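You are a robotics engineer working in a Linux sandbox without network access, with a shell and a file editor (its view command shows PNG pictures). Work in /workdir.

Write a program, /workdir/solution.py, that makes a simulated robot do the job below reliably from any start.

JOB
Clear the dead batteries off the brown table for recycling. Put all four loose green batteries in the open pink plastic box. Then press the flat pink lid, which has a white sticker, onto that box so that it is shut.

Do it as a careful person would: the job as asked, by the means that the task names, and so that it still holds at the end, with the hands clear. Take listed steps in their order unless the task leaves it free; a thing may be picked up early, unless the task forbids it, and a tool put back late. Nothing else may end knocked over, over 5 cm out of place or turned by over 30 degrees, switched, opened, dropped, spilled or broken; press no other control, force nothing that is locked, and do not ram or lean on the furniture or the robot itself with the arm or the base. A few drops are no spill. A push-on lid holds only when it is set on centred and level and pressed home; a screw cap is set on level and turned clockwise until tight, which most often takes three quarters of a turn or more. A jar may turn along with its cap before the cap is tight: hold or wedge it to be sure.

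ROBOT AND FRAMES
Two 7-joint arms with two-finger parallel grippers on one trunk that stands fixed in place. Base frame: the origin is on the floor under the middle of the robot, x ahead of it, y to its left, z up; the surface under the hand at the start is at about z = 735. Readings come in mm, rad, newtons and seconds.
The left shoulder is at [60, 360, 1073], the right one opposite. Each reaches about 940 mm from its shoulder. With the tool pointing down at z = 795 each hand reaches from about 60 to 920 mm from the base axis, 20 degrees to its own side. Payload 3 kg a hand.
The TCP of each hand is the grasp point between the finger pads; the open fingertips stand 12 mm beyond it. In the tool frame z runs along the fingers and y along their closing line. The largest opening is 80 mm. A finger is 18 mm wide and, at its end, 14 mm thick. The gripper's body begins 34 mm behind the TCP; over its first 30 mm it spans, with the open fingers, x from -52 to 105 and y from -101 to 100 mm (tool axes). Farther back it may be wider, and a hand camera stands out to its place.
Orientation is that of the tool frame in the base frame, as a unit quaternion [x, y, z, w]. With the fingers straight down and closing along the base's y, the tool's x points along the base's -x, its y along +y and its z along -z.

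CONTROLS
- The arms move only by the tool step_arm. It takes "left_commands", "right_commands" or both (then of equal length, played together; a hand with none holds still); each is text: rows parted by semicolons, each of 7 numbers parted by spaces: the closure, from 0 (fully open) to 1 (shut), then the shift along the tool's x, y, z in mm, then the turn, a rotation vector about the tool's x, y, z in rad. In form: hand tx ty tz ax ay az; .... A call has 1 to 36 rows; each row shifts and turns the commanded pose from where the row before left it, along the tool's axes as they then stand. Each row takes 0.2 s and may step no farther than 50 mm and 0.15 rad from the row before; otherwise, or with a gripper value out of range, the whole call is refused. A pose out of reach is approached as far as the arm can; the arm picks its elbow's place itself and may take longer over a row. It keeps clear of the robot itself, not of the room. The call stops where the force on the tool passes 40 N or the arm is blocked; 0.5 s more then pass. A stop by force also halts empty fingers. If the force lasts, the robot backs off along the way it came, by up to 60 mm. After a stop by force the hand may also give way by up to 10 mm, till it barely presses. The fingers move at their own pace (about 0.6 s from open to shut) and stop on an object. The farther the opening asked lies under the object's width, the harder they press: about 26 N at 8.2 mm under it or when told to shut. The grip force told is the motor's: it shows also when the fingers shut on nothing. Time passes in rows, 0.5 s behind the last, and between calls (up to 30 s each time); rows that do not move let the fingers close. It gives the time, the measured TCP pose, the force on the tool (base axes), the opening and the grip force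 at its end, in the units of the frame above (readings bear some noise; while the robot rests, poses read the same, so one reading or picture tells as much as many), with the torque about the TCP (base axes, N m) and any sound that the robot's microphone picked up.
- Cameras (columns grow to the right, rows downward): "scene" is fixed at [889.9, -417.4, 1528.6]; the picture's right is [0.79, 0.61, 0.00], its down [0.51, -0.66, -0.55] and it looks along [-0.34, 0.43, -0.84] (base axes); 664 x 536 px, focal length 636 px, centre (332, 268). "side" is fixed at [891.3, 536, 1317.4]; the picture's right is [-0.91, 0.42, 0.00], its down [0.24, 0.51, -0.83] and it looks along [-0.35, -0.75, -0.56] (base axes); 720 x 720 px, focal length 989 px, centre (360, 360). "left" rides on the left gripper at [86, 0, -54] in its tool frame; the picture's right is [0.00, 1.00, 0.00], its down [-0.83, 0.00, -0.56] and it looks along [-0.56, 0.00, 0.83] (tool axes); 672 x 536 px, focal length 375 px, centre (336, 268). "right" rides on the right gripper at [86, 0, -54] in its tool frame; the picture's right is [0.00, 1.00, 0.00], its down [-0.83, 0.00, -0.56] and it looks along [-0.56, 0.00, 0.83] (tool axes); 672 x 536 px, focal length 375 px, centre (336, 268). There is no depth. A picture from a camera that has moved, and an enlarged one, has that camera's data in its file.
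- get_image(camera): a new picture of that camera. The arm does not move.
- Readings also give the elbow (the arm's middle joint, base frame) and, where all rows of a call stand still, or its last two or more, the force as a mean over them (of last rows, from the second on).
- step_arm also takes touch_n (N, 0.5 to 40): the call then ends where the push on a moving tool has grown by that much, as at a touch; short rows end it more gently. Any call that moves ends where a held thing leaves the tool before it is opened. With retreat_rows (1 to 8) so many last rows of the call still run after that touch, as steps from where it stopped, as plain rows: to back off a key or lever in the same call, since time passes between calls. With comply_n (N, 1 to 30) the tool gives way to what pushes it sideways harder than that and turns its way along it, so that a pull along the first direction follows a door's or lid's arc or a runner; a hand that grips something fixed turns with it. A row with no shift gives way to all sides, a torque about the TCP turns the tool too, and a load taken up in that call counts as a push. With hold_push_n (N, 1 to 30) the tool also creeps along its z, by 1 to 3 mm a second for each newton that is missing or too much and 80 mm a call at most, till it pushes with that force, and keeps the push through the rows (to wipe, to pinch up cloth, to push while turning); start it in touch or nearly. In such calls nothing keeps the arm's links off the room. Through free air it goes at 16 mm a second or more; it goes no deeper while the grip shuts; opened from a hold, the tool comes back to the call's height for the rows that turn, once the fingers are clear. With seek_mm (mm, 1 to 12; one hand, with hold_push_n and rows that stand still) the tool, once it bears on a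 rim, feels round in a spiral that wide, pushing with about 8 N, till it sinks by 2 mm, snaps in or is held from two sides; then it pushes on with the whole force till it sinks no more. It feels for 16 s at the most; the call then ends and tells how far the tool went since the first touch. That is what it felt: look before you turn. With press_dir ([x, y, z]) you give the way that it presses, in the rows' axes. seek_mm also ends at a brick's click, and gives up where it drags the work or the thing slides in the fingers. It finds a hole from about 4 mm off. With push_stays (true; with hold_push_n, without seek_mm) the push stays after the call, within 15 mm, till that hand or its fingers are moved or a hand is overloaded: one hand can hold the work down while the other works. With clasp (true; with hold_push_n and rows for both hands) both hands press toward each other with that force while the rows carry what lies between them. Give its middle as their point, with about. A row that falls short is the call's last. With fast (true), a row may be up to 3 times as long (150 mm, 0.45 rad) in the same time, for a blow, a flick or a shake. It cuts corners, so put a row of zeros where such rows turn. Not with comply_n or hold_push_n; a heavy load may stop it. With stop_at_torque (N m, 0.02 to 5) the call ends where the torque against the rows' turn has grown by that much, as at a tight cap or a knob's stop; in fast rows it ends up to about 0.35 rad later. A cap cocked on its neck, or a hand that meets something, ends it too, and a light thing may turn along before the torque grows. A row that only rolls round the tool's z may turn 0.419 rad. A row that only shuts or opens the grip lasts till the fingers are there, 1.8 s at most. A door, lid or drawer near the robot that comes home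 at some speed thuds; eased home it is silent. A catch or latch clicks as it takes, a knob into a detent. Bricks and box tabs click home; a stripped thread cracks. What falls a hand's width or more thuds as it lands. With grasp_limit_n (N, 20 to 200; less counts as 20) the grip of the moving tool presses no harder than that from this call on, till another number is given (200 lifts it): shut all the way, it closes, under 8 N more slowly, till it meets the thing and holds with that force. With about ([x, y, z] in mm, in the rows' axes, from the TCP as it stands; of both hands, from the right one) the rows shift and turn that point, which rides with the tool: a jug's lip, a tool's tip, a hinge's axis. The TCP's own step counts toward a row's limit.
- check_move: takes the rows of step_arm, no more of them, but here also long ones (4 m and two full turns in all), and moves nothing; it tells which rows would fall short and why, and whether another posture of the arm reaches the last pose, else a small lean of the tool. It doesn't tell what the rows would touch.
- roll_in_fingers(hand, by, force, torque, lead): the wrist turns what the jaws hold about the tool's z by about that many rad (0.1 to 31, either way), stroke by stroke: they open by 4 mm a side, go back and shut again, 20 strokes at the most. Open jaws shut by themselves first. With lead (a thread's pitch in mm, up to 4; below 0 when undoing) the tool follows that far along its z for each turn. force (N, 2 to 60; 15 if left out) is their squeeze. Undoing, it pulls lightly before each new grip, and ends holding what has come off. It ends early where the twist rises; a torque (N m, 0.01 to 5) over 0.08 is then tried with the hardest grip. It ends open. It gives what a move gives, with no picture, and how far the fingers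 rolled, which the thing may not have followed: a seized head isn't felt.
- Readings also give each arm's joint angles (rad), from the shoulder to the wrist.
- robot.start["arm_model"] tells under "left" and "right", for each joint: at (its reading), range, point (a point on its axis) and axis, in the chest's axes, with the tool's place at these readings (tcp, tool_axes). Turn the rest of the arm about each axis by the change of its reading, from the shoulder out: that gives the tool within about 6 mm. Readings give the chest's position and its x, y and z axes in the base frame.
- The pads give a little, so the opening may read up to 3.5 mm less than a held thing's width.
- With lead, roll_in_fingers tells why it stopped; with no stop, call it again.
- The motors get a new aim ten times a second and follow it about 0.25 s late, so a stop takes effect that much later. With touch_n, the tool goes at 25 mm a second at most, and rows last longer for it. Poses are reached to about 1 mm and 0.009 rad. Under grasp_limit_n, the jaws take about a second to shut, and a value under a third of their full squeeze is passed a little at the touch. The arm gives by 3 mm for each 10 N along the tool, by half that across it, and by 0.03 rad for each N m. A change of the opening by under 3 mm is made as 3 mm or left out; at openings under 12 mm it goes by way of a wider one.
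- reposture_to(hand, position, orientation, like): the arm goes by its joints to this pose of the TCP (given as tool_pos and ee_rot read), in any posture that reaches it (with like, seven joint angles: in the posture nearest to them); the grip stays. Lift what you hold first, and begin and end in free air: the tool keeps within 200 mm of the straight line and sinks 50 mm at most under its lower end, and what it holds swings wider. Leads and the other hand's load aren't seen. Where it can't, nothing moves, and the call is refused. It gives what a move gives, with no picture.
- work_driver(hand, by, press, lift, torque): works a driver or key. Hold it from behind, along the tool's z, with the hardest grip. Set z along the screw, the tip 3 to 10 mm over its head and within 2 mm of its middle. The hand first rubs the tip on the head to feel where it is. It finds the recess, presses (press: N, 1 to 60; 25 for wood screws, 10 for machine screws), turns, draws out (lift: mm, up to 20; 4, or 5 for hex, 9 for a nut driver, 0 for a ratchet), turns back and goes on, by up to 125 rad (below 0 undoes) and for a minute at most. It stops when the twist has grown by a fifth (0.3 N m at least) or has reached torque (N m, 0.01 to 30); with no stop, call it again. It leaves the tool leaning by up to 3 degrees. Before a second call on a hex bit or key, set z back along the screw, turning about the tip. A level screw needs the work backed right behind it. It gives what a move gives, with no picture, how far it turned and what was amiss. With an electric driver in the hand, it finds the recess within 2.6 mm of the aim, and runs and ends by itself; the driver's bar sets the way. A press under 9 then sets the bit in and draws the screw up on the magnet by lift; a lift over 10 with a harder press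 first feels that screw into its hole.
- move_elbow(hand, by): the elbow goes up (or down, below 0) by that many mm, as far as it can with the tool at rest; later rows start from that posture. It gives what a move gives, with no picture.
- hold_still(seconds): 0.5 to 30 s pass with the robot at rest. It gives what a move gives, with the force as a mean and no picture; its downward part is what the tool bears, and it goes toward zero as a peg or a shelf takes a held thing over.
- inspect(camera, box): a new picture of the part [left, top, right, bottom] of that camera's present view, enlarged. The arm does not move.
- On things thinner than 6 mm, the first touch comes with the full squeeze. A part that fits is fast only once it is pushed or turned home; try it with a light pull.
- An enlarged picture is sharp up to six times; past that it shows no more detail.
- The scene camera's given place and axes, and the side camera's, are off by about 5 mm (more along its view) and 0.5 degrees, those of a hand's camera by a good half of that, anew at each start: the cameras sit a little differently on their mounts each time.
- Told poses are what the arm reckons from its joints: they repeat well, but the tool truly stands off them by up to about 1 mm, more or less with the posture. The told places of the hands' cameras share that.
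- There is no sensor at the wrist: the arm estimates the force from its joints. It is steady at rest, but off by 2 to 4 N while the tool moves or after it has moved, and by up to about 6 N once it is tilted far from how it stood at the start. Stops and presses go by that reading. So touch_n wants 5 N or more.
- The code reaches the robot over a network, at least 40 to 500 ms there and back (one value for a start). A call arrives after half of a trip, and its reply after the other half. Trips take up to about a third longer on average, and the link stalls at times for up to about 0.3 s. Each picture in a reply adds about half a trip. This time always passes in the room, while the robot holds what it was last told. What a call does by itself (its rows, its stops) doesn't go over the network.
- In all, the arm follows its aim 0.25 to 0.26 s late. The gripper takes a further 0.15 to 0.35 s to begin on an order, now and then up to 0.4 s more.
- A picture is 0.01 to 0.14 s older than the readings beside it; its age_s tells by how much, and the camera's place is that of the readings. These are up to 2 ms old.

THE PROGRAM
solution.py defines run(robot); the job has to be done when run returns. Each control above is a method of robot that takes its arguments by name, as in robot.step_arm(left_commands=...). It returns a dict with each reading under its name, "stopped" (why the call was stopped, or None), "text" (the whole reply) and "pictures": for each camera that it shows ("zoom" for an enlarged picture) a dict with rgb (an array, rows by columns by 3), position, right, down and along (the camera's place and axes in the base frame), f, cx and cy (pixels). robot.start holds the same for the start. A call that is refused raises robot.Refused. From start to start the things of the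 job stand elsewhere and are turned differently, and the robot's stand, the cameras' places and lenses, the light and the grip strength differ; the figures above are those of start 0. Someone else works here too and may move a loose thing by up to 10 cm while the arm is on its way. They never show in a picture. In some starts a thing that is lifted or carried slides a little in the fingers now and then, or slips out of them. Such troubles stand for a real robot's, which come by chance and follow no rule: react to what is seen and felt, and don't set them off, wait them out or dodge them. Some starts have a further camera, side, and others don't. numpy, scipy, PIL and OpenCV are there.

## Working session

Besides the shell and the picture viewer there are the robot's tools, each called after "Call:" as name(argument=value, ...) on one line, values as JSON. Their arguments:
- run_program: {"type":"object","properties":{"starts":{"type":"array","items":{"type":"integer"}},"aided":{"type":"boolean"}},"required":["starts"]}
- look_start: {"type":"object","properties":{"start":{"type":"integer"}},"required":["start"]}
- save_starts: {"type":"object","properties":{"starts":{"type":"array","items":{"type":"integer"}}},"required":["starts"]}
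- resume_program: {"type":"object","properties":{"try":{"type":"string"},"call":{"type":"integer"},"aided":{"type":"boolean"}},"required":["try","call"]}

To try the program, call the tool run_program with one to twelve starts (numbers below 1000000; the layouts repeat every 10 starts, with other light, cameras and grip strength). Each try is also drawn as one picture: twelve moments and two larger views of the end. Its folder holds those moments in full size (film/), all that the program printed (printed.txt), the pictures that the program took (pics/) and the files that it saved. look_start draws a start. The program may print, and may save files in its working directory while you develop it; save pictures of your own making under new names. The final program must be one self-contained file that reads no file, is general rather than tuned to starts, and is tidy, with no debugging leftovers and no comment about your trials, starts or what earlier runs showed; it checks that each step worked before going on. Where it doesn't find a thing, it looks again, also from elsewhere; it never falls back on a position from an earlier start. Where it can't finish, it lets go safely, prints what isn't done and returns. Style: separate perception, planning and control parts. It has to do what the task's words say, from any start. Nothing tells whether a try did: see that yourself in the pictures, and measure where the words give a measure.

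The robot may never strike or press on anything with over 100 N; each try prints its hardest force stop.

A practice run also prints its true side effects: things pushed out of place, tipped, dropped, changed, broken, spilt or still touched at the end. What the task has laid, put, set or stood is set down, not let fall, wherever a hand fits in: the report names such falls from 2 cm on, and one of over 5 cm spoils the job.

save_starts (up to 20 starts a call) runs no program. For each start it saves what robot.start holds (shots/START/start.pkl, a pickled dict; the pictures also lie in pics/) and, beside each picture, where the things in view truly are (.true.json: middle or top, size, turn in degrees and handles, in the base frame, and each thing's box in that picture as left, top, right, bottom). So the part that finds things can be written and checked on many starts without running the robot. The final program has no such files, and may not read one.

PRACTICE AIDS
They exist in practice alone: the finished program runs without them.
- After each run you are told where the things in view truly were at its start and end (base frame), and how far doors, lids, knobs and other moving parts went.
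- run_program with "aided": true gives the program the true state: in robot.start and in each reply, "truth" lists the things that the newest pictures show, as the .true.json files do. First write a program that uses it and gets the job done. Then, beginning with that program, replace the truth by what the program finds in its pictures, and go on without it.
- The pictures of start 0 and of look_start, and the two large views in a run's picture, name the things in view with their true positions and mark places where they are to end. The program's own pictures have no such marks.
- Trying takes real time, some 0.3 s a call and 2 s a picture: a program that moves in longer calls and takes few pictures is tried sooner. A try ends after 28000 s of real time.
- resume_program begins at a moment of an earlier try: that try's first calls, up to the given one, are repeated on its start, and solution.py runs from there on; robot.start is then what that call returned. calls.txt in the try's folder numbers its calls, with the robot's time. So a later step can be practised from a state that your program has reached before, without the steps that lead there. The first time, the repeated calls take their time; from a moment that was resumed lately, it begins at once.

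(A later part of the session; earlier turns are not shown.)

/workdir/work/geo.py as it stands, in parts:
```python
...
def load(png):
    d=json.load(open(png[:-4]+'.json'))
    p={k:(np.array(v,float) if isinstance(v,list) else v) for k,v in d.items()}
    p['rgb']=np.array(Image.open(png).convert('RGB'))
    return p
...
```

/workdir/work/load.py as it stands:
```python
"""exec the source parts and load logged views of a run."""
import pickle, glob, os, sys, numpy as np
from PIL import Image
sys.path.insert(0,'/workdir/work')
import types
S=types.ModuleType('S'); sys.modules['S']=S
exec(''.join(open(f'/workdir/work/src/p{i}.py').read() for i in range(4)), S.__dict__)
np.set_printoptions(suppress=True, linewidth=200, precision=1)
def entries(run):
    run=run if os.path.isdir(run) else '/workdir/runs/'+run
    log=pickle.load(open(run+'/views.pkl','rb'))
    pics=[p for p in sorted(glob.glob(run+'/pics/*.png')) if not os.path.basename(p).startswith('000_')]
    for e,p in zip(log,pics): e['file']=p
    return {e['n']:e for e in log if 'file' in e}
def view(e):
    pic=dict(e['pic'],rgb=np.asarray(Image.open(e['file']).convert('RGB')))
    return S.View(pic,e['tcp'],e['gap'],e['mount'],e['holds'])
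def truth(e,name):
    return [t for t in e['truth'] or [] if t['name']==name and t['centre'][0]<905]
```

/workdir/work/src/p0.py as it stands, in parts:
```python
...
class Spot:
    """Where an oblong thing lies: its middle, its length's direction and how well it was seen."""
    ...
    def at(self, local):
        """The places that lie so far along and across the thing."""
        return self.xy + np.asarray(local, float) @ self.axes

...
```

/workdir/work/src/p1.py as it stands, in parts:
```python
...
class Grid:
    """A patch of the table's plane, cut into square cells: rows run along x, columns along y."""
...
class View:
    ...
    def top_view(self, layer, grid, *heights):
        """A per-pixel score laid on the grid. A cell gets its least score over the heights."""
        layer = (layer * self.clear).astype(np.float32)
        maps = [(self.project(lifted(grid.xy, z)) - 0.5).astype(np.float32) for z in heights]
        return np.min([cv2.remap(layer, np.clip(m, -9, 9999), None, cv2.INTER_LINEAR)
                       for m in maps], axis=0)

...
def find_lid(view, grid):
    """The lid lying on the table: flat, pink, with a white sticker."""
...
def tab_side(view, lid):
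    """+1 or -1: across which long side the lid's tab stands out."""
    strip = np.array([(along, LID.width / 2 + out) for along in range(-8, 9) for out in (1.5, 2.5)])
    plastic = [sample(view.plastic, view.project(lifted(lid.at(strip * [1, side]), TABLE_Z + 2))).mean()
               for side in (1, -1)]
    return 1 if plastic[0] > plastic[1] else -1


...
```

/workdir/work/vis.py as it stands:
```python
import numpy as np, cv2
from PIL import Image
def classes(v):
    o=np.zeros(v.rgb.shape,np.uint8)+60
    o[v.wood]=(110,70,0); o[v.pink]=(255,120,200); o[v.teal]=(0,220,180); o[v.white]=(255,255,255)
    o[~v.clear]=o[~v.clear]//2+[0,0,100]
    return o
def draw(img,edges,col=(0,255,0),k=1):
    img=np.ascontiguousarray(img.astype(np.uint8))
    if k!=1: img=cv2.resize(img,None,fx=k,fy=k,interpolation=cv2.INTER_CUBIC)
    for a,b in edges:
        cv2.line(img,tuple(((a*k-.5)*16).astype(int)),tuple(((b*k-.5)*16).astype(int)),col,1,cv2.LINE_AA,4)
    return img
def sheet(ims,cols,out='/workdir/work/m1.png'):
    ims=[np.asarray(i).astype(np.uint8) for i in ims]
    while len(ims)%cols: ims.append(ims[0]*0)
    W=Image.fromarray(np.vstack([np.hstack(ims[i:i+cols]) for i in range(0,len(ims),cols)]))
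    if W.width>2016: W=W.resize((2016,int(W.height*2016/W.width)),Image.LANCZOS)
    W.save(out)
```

```bash
cd /workdir; grep -n "Looking\|Done\|Not done" runs/013_start3*/printed.txt | cut -c1-160; grep -v "miss \[" runs/013_start30/printed.txt | sed -n '95,215p' | cut -c1-230
```

```text
runs/013_start30/printed.txt:175:Looking again, because something slipped out of the left hand.
runs/013_start30/printed.txt:222:Looking again, because something slipped out of the right hand.
runs/013_start30/printed.txt:349:Looking again, because the box is not to be seen.
runs/013_start30/printed.txt:406:Looking again, because the box is not to be seen.
runs/013_start30/printed.txt:463:Looking again, because the box is not to be seen.
runs/013_start30/printed.txt:520:Looking again, because the box is not to be seen.
runs/013_start30/printed.txt:577:Looking again, because the box is not to be seen.
runs/013_start30/printed.txt:634:Looking again, because the box is not to be seen.
runs/013_start30/printed.txt:691:Looking again, because the box is not to be seen.
runs/013_start30/printed.txt:748:Looking again, because the box is not to be seen.
runs/013_start30/printed.txt:751:Not done: only 0 of 4 batteries were seen in the box, and the box is not shut.
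runs/013_start31/printed.txt:230:Done.
runs/013_start32/printed.txt:201:Done.
runs/013_start33/printed.txt:227:Done.
runs/013_start34/printed.txt:230:Done.
runs/013_start35/printed.txt:203:Done.
runs/013_start36/printed.txt:229:Done.
runs/013_start37/printed.txt:199:Done.
runs/013_start38/printed.txt:225:Done.
runs/013_start39/printed.txt:201:Done.
 64 LOOK right
       INHAND [-0.1  0.2  6.1] tilt 90
       find_box (756.9,-104.5,169.9d q1.00) err[-0.4 0.2 -0.1d]
 65  98.5s right n2  [ 731.4 -100.4  792.1] yaw 80.0 lean [0.  0.2] gap 13.1 F [ 0.3 -1.  -1.2]   
 66 102.4s right n18 [731.8 -99.5 752.3] yaw 80.0 lean [0.1 0.1] gap 13.1 F [0.6 0.1 0.5] {'touch_n': 6.0} stopped in row 16 (right hand): TOUCH 
 67 103.3s right n1  [ 731.  -100.   754.2] yaw 80.0 lean [0.  0.2] gap 13.1 F [ 0.1 -0.3 -0.3]   
 68 104.7s right n1  [731.1 -99.8 754.2] yaw 80.0 lean [0.1 0.1] gap 18.2 F [ 0.2 -0.3  0. ]   
 69 106.1s right n4  [ 731.4 -100.3  802.2] yaw 80.0 lean [0.1 0.1] gap 18.2 F [ 0.3  0.4 -1.9]   
 70 107.4s right n3  [ 756.8 -104.8  842. ] yaw 80.0 lean [0.  0.2] gap 18.2 F [ 0.   0.9 -0.9]   
 71 LOOK right
       find_box (756.9,-105.1,169.9d q1.00) err[0.1 0.1 -0.1d]
       batteries_in_box [26.3  0.1]/1d/q0.94 [-8.  -0.6]/2d/q0.94 [-35.3   0.1]/1d/q0.86 [-51.2  -0.7]/-1d/q0.94 TRUE [-51.7  -1.2] z746 [-7.9 -1.5] z746 [26.4 -0.5] z746 [-35.4  -1.3] z746
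       choose_closer ('right', 0.0, False)
 72 111.8s right n15 [ 399.8 -399.4 1000.3] yaw 0.1 lean [ 0.1 -0.1] gap 18.2 F [ 1.2  0.2 -1. ]   
 73 115.6s left  n16 [777.1 100.2 802.2] yaw -89.8 lean [-0.1  0.1] gap 80.0 F [-1.6  1.   1.3]   
 74 LOOK left
       find_lid (779.8,99.8,89.9d q0.94) err[-0.2 -0.2 -0.1d]
       grip_lid xy [777.8  99.8] open 80 width 74 room 2.9 slide 0
 75 117.0s left  n2  [778.1  99.4 787.5] yaw -90.2 lean [ 0.2 -0. ] gap 80.0 F [0.  0.5 1.1]   
 76 120.8s left  n16 [778.2  99.4 747.4] yaw -90.2 lean [0. 0.] gap 80.0 F [-0.1 -0.7  0.8] {'touch_n': 6.0} stopped in row 16 (left hand): TOUCH 
 77 121.7s left  n1  [778.3  99.2 748.5] yaw -90.2 lean [ 0.2 -0. ] gap 80.0 F [-0.2 -0.5  0.6]   
 78 123.4s left  n1  [778.   99.6 747.9] yaw -90.2 lean [ 0.2 -0. ] gap 73.0 F [-0.1 -0.1  0.8]   
 79 124.9s left  n4  [778.   99.3 791.7] yaw -90.2 lean [ 0.2 -0. ] gap 73.0 F [1.1 1.1 0.3]   
 80 LOOK left
       find_hold base [-0.7  2.  14.4] room [780.   98.6 777.3] ypr [-90.   -0.2  -0.7] (780.0,98.6,-90.0d q0.00) err[-1.4 0.0 0.0d][([778.0, 100.0, 781.0], 1)]
       free_place [ 612.5 -110. ]
 81 128.4s left  n14 [623.7 -95.9 792.2] yaw -6.4 lean [-0.1  0.1] gap 23.0 F [-0.7  1.3  0. ]  stopped in row 13 (left hand): the held thing left the tool ['heard: thud']
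Looking again, because something slipped out of the left hand.
 82 131.4s left  n12 [ 519.5  170.2 1049.9] yaw -0.1 lean [-0.1 -0.2] gap 80.0 F [1.7 0.2 1.3]   
 83 LOOK left
       find_lid (558.7,-98.6,166.4d q0.90) err[1.8 3.4 0.4d]
       find_box (753.1,-100.5,170.5d q1.00) err[5.9 5.5 -0.5d]
       loose_batteries (815.6,-118.3,79.8d q0.67) err[-6.7 -5.3 -0.2d]
 84 135.0s right n9  [ 520.  -169.4 1049.9] yaw -0.1 lean [ 0.1 -0.3] gap 79.8 F [-1.1 -0.8 -0.4]   
 85 LOOK right
       find_lid (558.5,-102.8,166.5d q1.00) err[2.0 -0.8 0.5d]
       loose_batteries 
 86 138.2s left  n9  [399.8 399.7 999.9] yaw -0.1 lean [-0.1 -0.2] gap 80.0 F [ 0.7  0.1 -0.8]   
 87 141.4s right n12 [ 753.4 -100.3  841.8] yaw 80.3 lean [0.1 0.1] gap 79.8 F [-0.5 -0.4  0.3]   
 88 LOOK right
       find_box (758.9,-105.9,170.5d q1.00) err[-0.1 0.1 -0.5d]
       batteries_in_box [26.4 -0.5]/0d/q0.94 [-7.7 -0.3]/1d/q0.93 [-50.4  -0.5]/-2d/q0.88 [-33.5   0.1]/1d/q0.92 TRUE [-50.5  -1.3] z746 [-8.  -1.2] z746 [26.6 -1.5] z746 [-33.4  -0.4] z746
 89 143.6s right n4  [ 815.7 -117.5  802.3] yaw 80.0 lean [0.9 0.3] gap 31.5 F [-0.4 -1.9 -0.3]   
 90 LOOK right
       loose_batteries 
       choose_closer ('right', 0.0, np.True_)
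 91 147.5s right n14 [ 759.3 -106.   792.8] yaw -9.8 lean [0.  0.3] gap 80.0 F [1.1 0.4 0.2]   
 92 LOOK right
       find_box (759.7,-106.0,170.6d q1.00) err[-0.7 0.1 -0.4d]
 93 149.9s right n7  [ 558.  -103.3  802. ] yaw -13.2 lean [ 0.1 -0. ] gap 80.0 F [ 1.   0.6 -0.1]   
 94 LOOK right
       find_lid (560.0,-102.2,166.5d q0.98) err[0.4 -0.2 0.5d]
       grip_lid xy [ 559.6 -104.1] open 80 width 74 room 2.9 slide 0
       choose_closer ('right', 0.0, np.True_)
 95 151.3s right n2  [ 559.5 -104.   787.2] yaw -13.2 lean [0. 0.] gap 80.0 F [-0.2 -1.4  1.5]   
 96 154.9s right n16 [ 560.1 -103.9  747.3] yaw -13.7 lean [-0.  -0.1] gap 80.0 F [0.5 0.5 1.1] {'touch_n': 6.0} stopped in row 15 (right hand): TOUCH 
 97 155.7s right n1  [ 559.4 -104.3  748.1] yaw -13.7 lean [0. 0.] gap 80.0 F [ 0.7 -0.2 -0.5]   
 98 157.5s right n1  [ 559.6 -104.2  748. ] yaw -13.7 lean [0. 0.] gap 73.0 F [ 0.7 -0.1 -0.6]   
 99 158.9s right n4  [ 559.5 -104.3  792.3] yaw -13.7 lean [-0.1  0. ] gap 73.0 F [ 1.4  1.2 -1.1]   
100 LOOK right
       find_hold base [-1.8  2.  15. ] room [ 561.7 -102.8  777.3] ypr [-13.6   0.2  -1. ] (561.7,-102.8,-13.6d q0.00) err[-1.4 -0.4 0.4d][([560.0, -104.0, 781.0], 1)]
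       seating_pose (array([ 757.5, -107.9,  782. ]), -9.5, array([0.3, 1. ]))
101 161.0s right n7  [ 757.1 -107.7  795.9] yaw -9.5 lean [0.5 1. ] gap 35.7 F [ 0.3  0.  -0.4]  stopped in row 7 (right hand): the held thing left the tool 
Looking again, because something slipped out of the right hand.
102 164.1s right n12 [ 520.3 -170.5 1049.6] yaw 0.1 lean [-0.1 -0. ] gap 80.0 F [-1.   0.6 -1.5]   
103 LOOK right
       find_lid None
       find_box None
       loose_batteries 
104 167.4s left  n9  [ 519.7  169.5 1049.8] yaw -0.1 lean [-0.2 -0.1] gap 80.0 F [-0.4  0.6 -0.8]   
105 LOOK left
       find_lid None
       find_box None
       loose_batteries (805.1,-98.8,164.0d q0.57) err[4.0 14.2 84.0d]
106 170.7s left  n9  [ 400.   400.5 1000.2] yaw -0.1 lean [-0.1 -0.2] gap 80.0 F [0.7 0.6 0.3]   
107 172.8s right n7  [ 700.2 -109.9  979.9] yaw -0.0 lean [-0.1 -0.1] gap 80.0 F [-0.1  0.6 -1.6]   
108 LOOK right
       find_lid None
       find_box None
       loose_batteries 
109 176.9s right n13 [ 399.3 -400.  1000. ] yaw -0.0 lean [0.1 0. ] gap 80.0 F [0.5 0.8 0.3]   
110 180.3s left  n13 [699.3 109.3 978.9] yaw -0.1 lean [-0.2 -0.1] gap 80.0 F [ 0.6  1.3 -0.2]   
111 LOOK left
       find_lid None
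       find_box None
       loose_batteries (803.5,-101.3,164.9d q0.65) err[5.5 11.7 84.9d]
112 184.0s left  n10 [420.   90.7 999.3] yaw -0.1 lean [-0.1 -0.1] gap 80.0 F [-1.2  1.3 -0.9]   
113 LOOK left
       find_lid None
       find_box None
       loose_batteries 
114 187.5s left  n10 [400.1 400.2 999.6] yaw -0.2 lean [-0.1 -0.1] gap 80.0 F [0.4 0.4 1.5]   
115 190.1s right n10 [ 420.   -90.2 1000.4] yaw -0.0 lean [ 0.  -0.1] gap 80.0 F [ 0.1 -1.2 -0.1]   
116 LOOK right
       find_lid None
       find_box None
       loose_batteries 
117 193.9s right n11 [ 580.  -381.6  999.8] yaw 0.1 lean [0. 0.] gap 80.0 F [ 0.6  0.9 -0.3]   
118 LOOK right
       find_lid None
       find_box None
       loose_batteries 
119 196.9s right n7  [ 399.5 -399.7 1000.1] yaw -0.0 lean [0.1 0. ] gap 80.0 F [ 0.6 -0.4 -1.2]   
120 198.9s left  n7  [ 580.8  379.1 1000. ] yaw -0.2 lean [-0.1  0. ] gap 80.0 F [ 0.5 -0.7  0.7]   
121 LOOK left
       find_lid None
       find_box None
       loose_batteries 
122 201.8s left  n7  [400.1 400.1 999.9] yaw -0.1 lean [0.2 0.1] gap 80.0 F [0.9 0.5 0.8]   
123 205.5s right n15 [ 760.3 -106.2  911.6] yaw 80.4 lean [ 0.2 -0. ] gap 80.0 F [ 0.2 -1.1 -0.9]   
124 LOOK right
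       find_overhang [ 672.7 -128.5]
       plan_drag [-23.3 -63.9]
125 207.6s right n6  [ 672.7 -128.8  793.1] yaw 80.4 lean [0.1 0.1] gap 0.0 F [ 0.  -0.3 -0.8]   
126 209.3s right n19 [ 673.3 -127.8  777.3] yaw 80.4 lean [0.1 0.1] gap 0.0 F [-0.3  0.7  1. ] {'touch_n': 6.0} stopped in row 6 (right hand): TOUCH 
127 210.5s right n16 [ 673.3 -128.6  776.5] yaw 80.4 lean [0.4 0.2] gap 0.0 F [0.7 0.7 1.7] {'touch_n': 6.0} stopped in row 3 (right hand): TOUCH 
128 213.9s right n14 [ 650.2 -190.9  747.1] yaw 80.5 lean [0.3 0.2] gap 0.0 F [1.  4.1 3. ] {'hold_push_n': 7.0}  
129 215.3s right n4  [ 649.7 -193.3  790.9] yaw 80.5 lean [0. 0.] gap 0.0 F [ 0.8  0.1 -0.3]   
130 218.4s right n12 [ 519.9 -169.8 1049.6] yaw -0.1 lean [-0.2  0.1] gap 80.0 F [ 1.1  0.  -0.6]   
131 LOOK right
       find_lid None
```

```bash
cd /workdir; grep -v "miss \[" runs/013_start30/printed.txt | sed -n '215,275p' | cut -c1-200; cd work; cat > t7.py <<'E'
from load import *
from vis import *
E=entries('013_start30')
ims=[]
for n in (83,103,108,124,131,136):
    if n not in E: continue
    v=view(E[n]); ims+= [v.rgb]
    print(n,[(t['name'],t['centre'],t['yaw'],t['tilt']) for t in E[n]['truth'] if 'box' in t['name'] and t['centre'][0]<900])
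sheet(ims,3)
E
python t7.py
```

```text
       find_lid None
       find_box None
       loose_batteries (733.2,-101.9,84.8d q0.81) err[-0.2 5.1 -0.2d] (769.3,-103.3,94.7d q0.74) err[-3.3 6.7 8.7d] (811.5,-108.8,91.8d q0.82) err[-1.5 4.2 6.8d] (791.1,-105.4,85.9d q0.59) err[0.9 6.6
132 222.0s left  n9  [ 520.1  169.4 1050.2] yaw -0.2 lean [0.1 0.1] gap 80.0 F [ 1.6 -0.8 -1.4]   
133 LOOK left
       find_lid None
       find_box None
       loose_batteries (735.8,-111.8,88.5d q0.88) err[-2.8 -4.8 3.5d] (774.4,-117.3,81.6d q0.78) err[-8.4 -7.3 -4.4d] (816.3,-123.6,74.6d q0.70) err[-6.4 -10.6 -10.4d]
134 225.7s left  n9  [400.3 400.4 999.9] yaw -0.1 lean [0.2 0.1] gap 80.0 F [ 1.2 -0.2  0.6]   
135 227.8s right n7  [ 699.9 -110.4  979.7] yaw 0.1 lean [-0.1 -0. ] gap 80.0 F [-0.4  0.8 -0.6]   
136 LOOK right
       find_lid None
       find_box None
       loose_batteries (734.2,-106.1,84.6d q0.93) err[-1.2 0.9 -0.4d] (770.8,-107.6,87.0d q0.80) err[-4.8 2.4 1.0d] (793.8,-111.2,89.9d q0.81) err[-1.8 0.8 2.9d] (811.8,-112.1,88.8d q0.88) err[-1.8 0.
137 232.1s right n13 [ 400.2 -400.1 1000.7] yaw 0.1 lean [-0.   0.1] gap 80.0 F [ 0.7 -0.3  0.3]   
138 235.6s left  n13 [700.1 108.8 978.5] yaw -0.2 lean [0.1 0.1] gap 80.0 F [-0.3  0.3  0.8]   
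139 LOOK left
       find_lid (732.6,-139.7,85.1d q0.75) err[-14.3 16.4 -89.9d]
       find_box None
       loose_batteries (734.2,-110.9,86.8d q0.90) err[-1.2 -3.8 1.8d] (769.8,-114.2,87.0d q0.90) err[-3.8 -4.2 1.0d] (796.5,-116.4,89.1d q0.83) err[-4.5 -4.4 2.1d] (814.5,-116.3,87.5d q0.90) err[-4.5 
140 239.4s left  n10 [420.4  90.6 999.9] yaw -0.1 lean [0.1 0.2] gap 80.0 F [ 0.2  0.  -0.5]   
141 LOOK left
       find_lid None
       find_box None
       loose_batteries 
142 243.0s left  n10 [ 400.2  399.8 1000.2] yaw -0.1 lean [0.  0.1] gap 80.0 F [ 1.3 -1.   0.6]   
143 245.6s right n10 [ 419.5  -90.4 1000. ] yaw 0.1 lean [-0.1 -0. ] gap 80.0 F [ 0.1 -0.5 -0.6]   
144 LOOK right
       find_lid None
       find_box None
       loose_batteries (737.1,-105.2,87.5d q0.86) err[-4.1 1.8 2.5d] (776.0,-92.1,176.3d q0.82) err[-10.0 17.8 -89.7d] (787.9,-119.4,171.7d q0.60) err[4.2 -7.4 84.7d]
145 249.8s right n11 [ 579.8 -380.8  999.8] yaw 0.1 lean [-0.2  0.1] gap 80.0 F [-0.7  1.1 -0.9]   
146 LOOK right
       find_lid None
       find_box None
       loose_batteries (732.8,-91.9,64.7d q0.50) err[0.2 15.1 -20.3d] (769.7,-93.7,81.3d q0.47) err[-3.8 16.3 -4.7d] (813.9,-106.4,89.1d q0.76) err[-4.0 6.6 4.1d]
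147 252.9s right n7  [ 399.8 -400.  1000.2] yaw 0.0 lean [-0.1  0.1] gap 80.0 F [-0.3  0.  -0.4]   
148 255.1s left  n7  [ 580.6  379.5 1000.6] yaw -0.1 lean [0.  0.2] gap 80.0 F [ 1.5 -0.1 -0.4]   
149 LOOK left
       find_lid None
       find_box None
       loose_batteries 
Looking again, because the box is not to be seen.
150 258.2s left  n8  [ 520.2  169.5 1050.5] yaw -0.0 lean [-0.1  0. ] gap 80.0 F [0.7 0.  0.5]   
151 LOOK left
       find_lid None
       find_box None
       loose_batteries (735.8,-111.2,89.2d q0.89) err[-2.8 -4.2 4.2d] (774.2,-116.8,82.7d q0.82) err[-8.2 -6.8 -3.3d] (816.3,-118.7,88.0d q0.76) err[-6.3 -5.7 3.0d] (795.6,-120.6,87.2d q0.61) err[-3.6
152 261.8s right n9  [ 520.1 -169.5 1050. ] yaw 0.1 lean [-0.1 -0. ] gap 80.0 F [-1.  -0.6 -0.6]   
153 LOOK right
       find_lid None
       find_box None
       loose_batteries (734.1,-102.1,84.6d q0.80) err[-1.2 4.9 -0.4d] (811.0,-108.4,93.4d q0.82) err[-1.0 4.6 8.4d] (769.8,-103.0,88.8d q0.72) err[-3.9 7.0 2.8d]
154 265.4s right n9  [ 399.3 -400.2  999.7] yaw 0.1 lean [-0.1  0.2] gap 80.0 F [ 0.6  1.8 -0.7]   
155 267.6s left  n7  [700.6 109.6 979.8] yaw -0.0 lean [-0.1 -0.1] gap 80.0 F [ 0.6  0.7 -2.5]   
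156 LOOK left
       find_lid (733.8,-141.4,85.4d q0.73) err[-15.6 14.6 -89.6d]
       find_box None
       loose_batteries (733.8,-110.7,87.2d q0.88) err[-0.8 -3.7 2.2d] (770.3,-114.0,86.2d q0.91) err[-4.3 -4.0 0.2d] (812.8,-116.5,89.0d q0.84) err[-2.8 -3.5 4.0d] (794.9,-117.0,89.5d q0.87) err[-2.9 
157 272.0s left  n13 [399.5 399.5 999.9] yaw 0.1 lean [ 0.  -0.1] gap 80.0 F [-0.4  0.6  0.2]   
158 275.4s right n13 [ 700.3 -110.1  978.9] yaw -0.0 lean [ 0.2 -0.2] gap 80.0 F [-0.6 -1.  -0.2]   
83 [('plastic box', [759.0, -106.0, 751.0], 171.0, 0), ('box lid', [560.0, -104.0, 737.0], -14.0, 1)]
103 [('plastic box', [759.0, -106.0, 751.0], 171.0, 0), ('box lid', [734.0, -120.0, 768.0], -10.0, 0)]
108 [('plastic box', [759.0, -106.0, 751.0], 171.0, 0), ('box lid', [734.0, -120.0, 768.0], -10.0, 0)]
124 [('plastic box', [759.0, -106.0, 751.0], 171.0, 0), ('box lid', [734.0, -120.0, 768.0], -10.0, 0)]
131 [('plastic box', [760.0, -110.0, 751.0], 175.0, 0), ('box lid', [718.0, -158.0, 757.0], -5.0, 33)]
136 [('plastic box', [760.0, -110.0, 751.0], 175.0, 0), ('box lid', [718.0, -158.0, 757.0], -5.0, 33)]
```

View /workdir/work/m1.png

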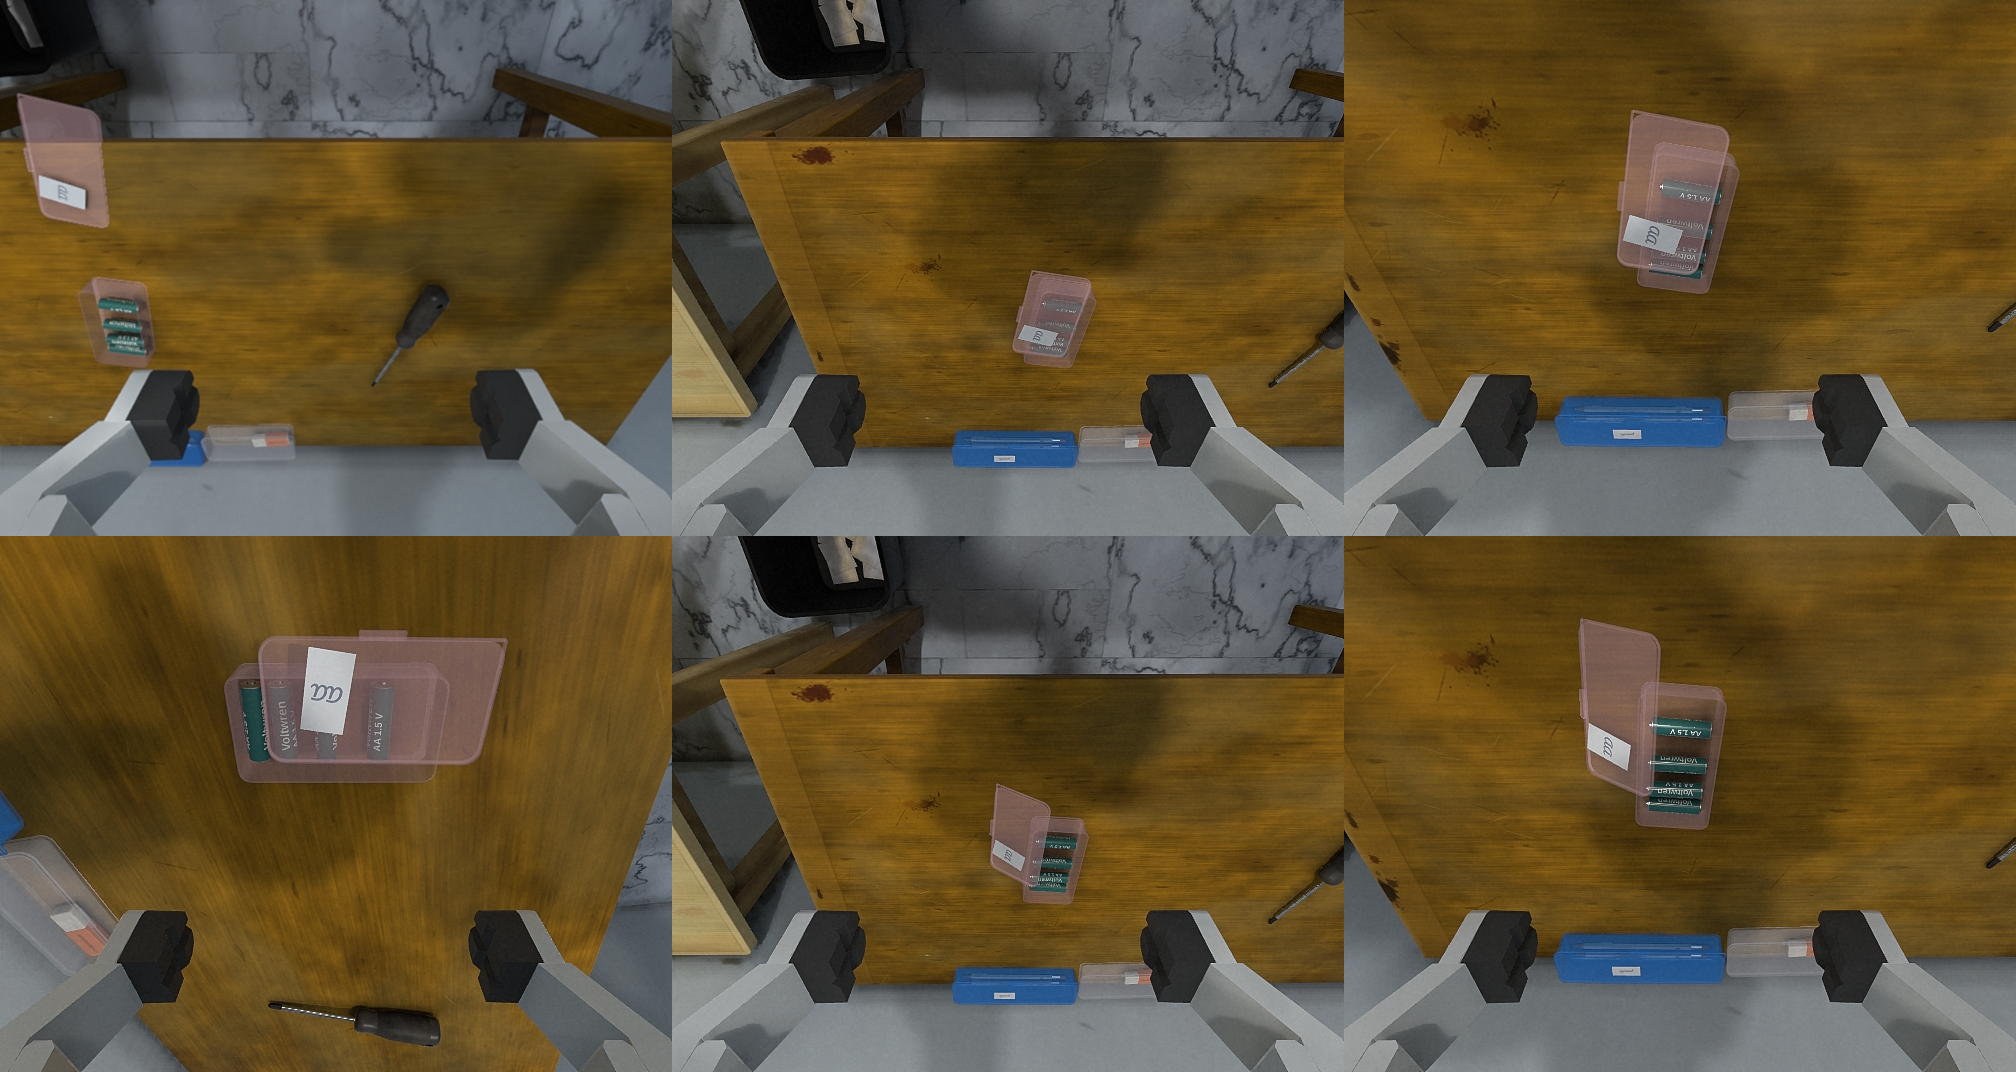

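```bash
cd /workdir; ls runs/013_start30/film; sed -n '78,83p;99,103p' runs/013_start30/calls.txt | cut -c1-400; grep -n "left the tool" runs/*/printed.txt | cut -c1-220; grep -h "INHAND" runs/01[0-3]*/printed.txt | sort | uniq -c | sort -k1 -n | awk '{$1="";print}' | tr -d '[]' | awk '{ if ($2>2||$2<-2||$4>7.5||$4<4.5||$6!=90) print }' | head -30
```

```text
00_0s.png
01_26s.png
02_52s.png
03_78s.png
04_102s.png
05_138s.png
06_173s.png
07_218s.png
08_279s.png
09_347s.png
10_430s.png
11_534s.png
78 123.4 s step_arm
79 124.9 s step_arm
80 125.0 s get_image
81 128.4 s step_arm
82 131.4 s step_arm
83 131.6 s get_image
99 158.9 s step_arm
100 159.0 s get_image
101 161.0 s step_arm
102 164.1 s step_arm
103 164.2 s get_image
runs/010_start20/printed.txt:122: 77 128.0s left  n14 [746.3  59.3 793.5] yaw -72.8 lean [ 0.2 -0.1] gap 23.0 F [-1.7 -0.1 -0.5]  stopped in row 3 (left hand): the held thing left the tool; the commanded pose is now the 
runs/013_start30/printed.txt:174: 81 128.4s left  n14 [623.7 -95.9 792.2] yaw -6.4 lean [-0.1  0.1] gap 23.0 F [-0.7  1.3  0. ]  stopped in row 13 (left hand): the held thing left the tool ['heard: thud']
runs/013_start30/printed.txt:221:101 161.0s right n7  [ 757.1 -107.7  795.9] yaw -9.5 lean [0.5 1. ] gap 35.7 F [ 0.3  0.  -0.4]  stopped in row 7 (right hand): the held thing left the tool 
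 INHAND  0.1 -0.3 5.2 tilt 89
 INHAND  0.1 -0.7 6.9 tilt 98
 INHAND  0.2 -0.3 5.9 tilt 89
 INHAND  0.3 -0.1 5.6 tilt 96
 INHAND  0.4 -0.4 8.7 tilt 90
 INHAND  0.5 -0.1 5.4 tilt 93
 INHAND  0.5 -0.1 9.2 tilt 97
 INHAND  0.8 -0.2 5.8 tilt 95
 INHAND  0.8 -0.6 6.  tilt 93
 INHAND  0.9 -0.3 5.7 tilt 97
 INHAND  0.9 -0.5 4.7 tilt 97
 INHAND  1. -0. 7.5 tilt 91
 INHAND  1. -0.2 6.4 tilt 93
 INHAND  1.4 -0.5 8.3 tilt 91
 INHAND  1.4 -1.4 3.6 tilt 90
 INHAND  1.7 -0.9 6.4 tilt 91
 INHAND -0. 0.4 4.1 tilt 90
 INHAND -0. -0.2 8.8 tilt 90
 INHAND -0.1 0.7 4.4 tilt 90
 INHAND -0.1 -0. 6.1 tilt 92
 INHAND -0.1 -0.3 6.5 tilt 97
 INHAND -0.1 -0.4 6.1 tilt 89
 INHAND -0.1 -0.6 8.5 tilt 90
 INHAND -0.2 0.2 6.  tilt 96
 INHAND -0.2 -0.2 5.4 tilt 89
 INHAND -0.3 -0.3 5.1 tilt 98
 INHAND -0.4 -0.3 4.4 tilt 90
 INHAND -0.5 0.1 5.7 tilt 94
 INHAND -0.5 0.6 5.1 tilt 93
 INHAND -0.6 0.2 3.3 tilt 90
```

View /workdir/runs/013_start30/film.png

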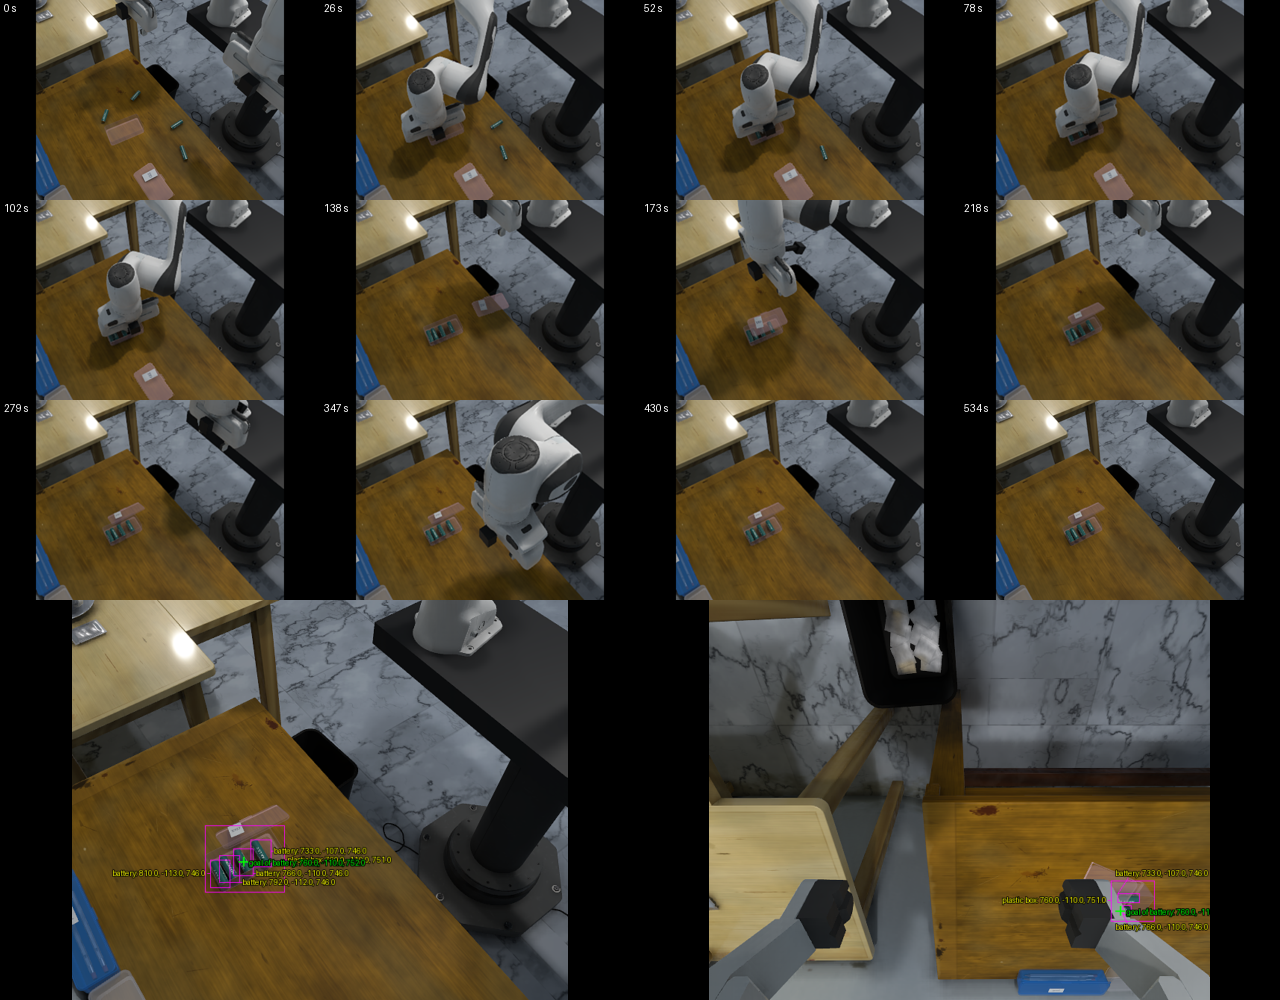

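```bash
cd /workdir; for r in 010_start20 013_start30 009_start20; do echo $r; grep "INHAND" runs/$r/printed.txt; done; sed -n '112,135p' runs/010_start20/printed.txt | cut -c1-220; grep -n "gripper_force" -r work/*.py | head -3; python - <<'E'
import pickle,glob
for r in sorted(glob.glob('/workdir/runs/01[0-3]_*')):
    try: log=pickle.load(open(r+'/views.pkl','rb'))
    except Exception as e: continue
    import numpy as np
    out=[]
    for e in log:
        if e.get('lid') and e['truth']:
            for t in e['truth']:
                if t['name']=='box lid' and t['centre'][0]<900: out.append('%.1f/%d/%.1f'%(e['tcp'][2]-t['centre'][2],t['tilt'],e['gap']))
    print(r[-12:],out)
E
```

```text
010_start20
       INHAND [ 0.7 -0.1  4.9] tilt 90
       INHAND [ 0.9 -1.2  4.9] tilt 90
       INHAND [ 1.3 -0.4  5.3] tilt 90
       INHAND [ 0.8 -0.9  4.6] tilt 90
013_start30
       INHAND [ 0.4 -0.4  8.7] tilt 90
       INHAND [-0.1 -0.6  8.5] tilt 90
       INHAND [-0.5  0.6  5.6] tilt 90
       INHAND [-0.1  0.2  6.1] tilt 90
009_start20
       INHAND [ 1.  -0.7  4. ] tilt 90
       INHAND [ 1.1 -0.4  6.6] tilt 90
       INHAND [ 0.3 -0.5  4.9] tilt 91
       INHAND [ 0.3 -1.   5.2] tilt 90
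       INHAND [ 0.5 -0.2  4.6] tilt 90
       INHAND [ 0.6 -0.9  4.8] tilt 90
       INHAND [ 1.3 -0.7  4.9] tilt 90
       INHAND [ 1.4 -0.2  4.8] tilt 90
       INHAND [ 1.8 -0.4  4.9] tilt 90
       INHAND [ 1.5 -0.7  4.9] tilt 90
       INHAND [ 1.6 -0.4  4. ] tilt 90
       INHAND [ 1.2 -0.4  5. ] tilt 90
       INHAND [ 0.3 -1.7  4.8] tilt 90
       INHAND [ 1.2 -0.   5.1] tilt 90
       INHAND [ 0.6 -0.5  4.8] tilt 90
       INHAND [2.1 0.1 4.3] tilt 90
       INHAND [ 1.6 -0.4  4.6] tilt 90
       INHAND [ 1.4 -0.1  4.8] tilt 90
       INHAND [ 1.4 -0.7  5.5] tilt 89
       INHAND [ 1.5 -0.7  4.6] tilt 89
       INHAND [0.9 0.1 5.4] tilt 89
       INHAND [ 1.1 -0.5  4.6] tilt 90
       INHAND [1.3 0.1 4.5] tilt 90
       INHAND [0.6 0.2 5.3] tilt 90
       INHAND [ 1.4 -0.1  5.3] tilt 90
       INHAND [ 0.6 -1.   5.2] tilt 90
       INHAND [ 0.9 -0.8  4.7] tilt 90
       INHAND [ 0.8 -0.7  5.2] tilt 90
       INHAND [ 1.  -0.3  5.5] tilt 90
       INHAND [ 0.6 -0.6  5.1] tilt 90
       find_lid (779.8,99.1,89.8d q0.92) err[-0.9 -0.2 -0.2d]
       grip_lid xy [777.8  99.1] open 80 width 74 room 2.9
 71 118.8s left  n2  [777.4  99.4 787.8] yaw -90.1 lean [-0.2  0. ] gap 80.0 F [-1.4 -0.3 -0.8]   
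 72 122.3s left  n14 [779.   99.5 747.1] yaw -90.1 lean [-0.2  0. ] gap 79.8 F [-1.7  0.2  1.8] {'touch_n': 6.0} stopped in row 14 (left hand): the force on the tool changed by as much as was asked; the commanded pose no
 73 123.2s left  n1  [779.   99.5 747.1] yaw -90.1 lean [-0.2  0. ] gap 79.8 F [-1.6  0.1  1.9]   
 74 124.9s left  n1  [778.7  99.6 747.4] yaw -90.4 lean [0.3 0.2] gap 73.0 F [-2.1 -0.8 -0.6]   
 75 126.3s left  n4  [779.2  99.9 792.3] yaw -90.4 lean [0.3 0.2] gap 73.0 F [-1.9 -0.4 -0.3]   
 76 LOOK left
       find_hold base [-1.   1.9 14.3] room [781.2  99.  778. ] ypr [-90.3  -0.1  -0.6] (781.2,99.0,-90.3d q0.00) err[-1.0 -0.8 -0.3d][([780.0, 100.0, 781.0], 1)]
       free_place [ 612.5 -105. ]
 77 128.0s left  n14 [746.3  59.3 793.5] yaw -72.8 lean [ 0.2 -0.1] gap 23.0 F [-1.7 -0.1 -0.5]  stopped in row 3 (left hand): the held thing left the tool; the commanded pose is now the measured one 
Looking again, because something slipped out of the left hand.
 78 131.0s left  n12 [ 519.8  170.  1049.2] yaw -0.0 lean [-0.1  0. ] gap 80.0 F [-0.3 -0.2 -0.5]   
 79 LOOK left
       find_lid (753.4,80.0,101.9d q0.97) err[3.5 0.6 -0.1d]
       find_box (756.7,-105.6,170.1d q1.00) err[2.3 0.4 0.1d]
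       loose_batteries 
 80 134.6s right n9  [ 520.4 -170.3 1050.4] yaw -0.0 lean [0.  0.1] gap 80.0 F [ 1.4 -1.2 -1.4]   
 81 LOOK right
       find_lid (751.9,77.6,101.6d q1.00) err[5.0 -1.8 -0.4d]
       find_box (755.0,-105.7,170.0d q1.00) err[4.0 0.3 0.0d]
       loose_batteries 
       choose_closer ('right', 0.0, False)
 82 138.2s right n9  [ 398.6 -399.3 1000.5] yaw -0.1 lean [0.  0.2] gap 80.0 F [ 3.2  0.8 -1.5]   
work/lib1.py:38:        print(tag, s.hand, 'cmd', s.cp.round(1), 'err', (s.pos-s.cp).round(1), np.degrees(Rot.from_matrix(s.R@s.cR.T).as_rotvec()).round(2), 'stopped', (r['stopped'] or '')[:60], 'F', r[s.hand+'_ft_force'], 'M', r[s.hand+'_moment'], 'gap', r[s.hand+'_finger_gap'], r[s.hand+'_gripper_force'], 't', r['clock'], extra)
/010_start20 ['11.3/1/73.0', '10.4/1/73.0', '10.7/1/73.0', '10.5/1/73.0']
/010_start22 ['11.2/1/73.0', '11.3/1/73.0']
/011_start21 ['11.2/1/72.8', '10.9/1/72.8']
/011_start23 []
/011_start24 []
/011_start25 ['10.9/1/73.0', '10.9/1/73.0']
/011_start26 []
/011_start27 ['10.4/1/72.9', '11.3/1/72.9']
/011_start28 []
/011_start29 []
/012_start23 ['12.7/1/72.9', '11.9/1/72.9']
/012_start24 ['11.6/1/72.9', '11.7/0/72.9']
/012_start28 ['11.8/1/73.0', '12.4/0/73.0']
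/013_start30 ['10.7/1/73.0', '11.3/1/73.0']
/013_start31 ['11.1/1/72.9', '10.4/1/72.9', '10.7/0/72.9']
/013_start32 ['11.2/1/72.9', '10.5/0/72.9']
/013_start33 ['12.1/1/72.8', '12.1/1/72.8']
/013_start34 ['11.4/1/72.5', '11.5/0/72.5']
/013_start35 ['12.1/1/72.7', '11.7/0/72.7']
/013_start36 ['11.7/1/72.7', '11.5/0/72.7']
/013_start37 ['11.0/1/72.9', '11.6/1/72.9']
/013_start38 ['12.3/1/72.9', '12.6/0/72.9']
/013_start39 ['12.3/1/72.8', '12.0/0/72.8']
```

```bash
cd /workdir/work; cat > t8.py <<'E'
from load import *
from vis import *
import math
ims=[]
for run in sorted(glob.glob('/workdir/runs/01[23]_*')):
    for n,e in entries(run).items():
        t=truth(e,'box lid')
        if not t or t[0]['centre'][2]>740 or e['lid']: continue
        c=np.array(t[0]['centre'][:2],float)
        if np.linalg.norm(e['tcp'][:2]-c)>12 or e['tcp'][2]>830: continue
        v=view(e); lid=S.find_lid(v,S.Grid(c,190,2.0))
        if lid is None: continue
        tab=S.tab_side(v,lid)
        if tab<0: lid=S.Spot(lid.xy,lid.angle+math.pi)
        g=S.Grid((0,0),np.array([75,48]),0.25); g2=S.Grid((0,0),1,1); g2.xy=lid.at(g.xy)
        w=(v.top_view(v.white,g2,739)>0.5).astype(np.uint8)
        w=cv2.morphologyEx(w,cv2.MORPH_CLOSE,np.ones((15,15)))
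        pts=g.xy[w>0].astype(np.float32)
        (x,y),(a,b),ang=cv2.minAreaRect(pts)
        print(run[-11:],n,'%.1f %.1f  %.1f x %.1f  %.1f'%(x,y,a,b,ang))
        ims.append(np.dstack([v.top_view(v.rgb[...,k],g2,739) for k in range(3)]).clip(0,170)*1.5)
sheet(ims[:10],5)
E
python t8.py
```

```text
012_start23 90 -27.8 7.9  45.2 x 25.8  82.9
012_start24 76 -27.0 7.8  44.6 x 25.3  83.1
012_start28 94 -27.6 7.9  45.0 x 25.4  83.1
013_start30 74 -27.9 7.8  45.2 x 25.6  83.0
013_start30 94 16.1 -4.6  86.7 x 117.7  90.0
013_start31 74 -27.1 7.7  44.7 x 24.9  83.0
013_start31 90 -27.2 7.9  44.8 x 25.3  82.7
013_start32 76 -26.8 7.8  44.6 x 24.9  83.1
013_start33 89 -27.9 7.9  45.3 x 26.4  83.1
013_start34 90 -28.4 7.9  45.2 x 25.5  82.8
013_start35 77 -28.0 7.7  45.2 x 25.6  83.2
013_start36 90 -27.8 7.9  44.9 x 25.4  82.8
013_start37 75 -28.4 7.8  45.5 x 26.0  82.7
013_start38 87 -27.4 7.8  44.7 x 25.1  83.1
013_start39 76 -28.0 7.9  45.0 x 25.5  83.2
```

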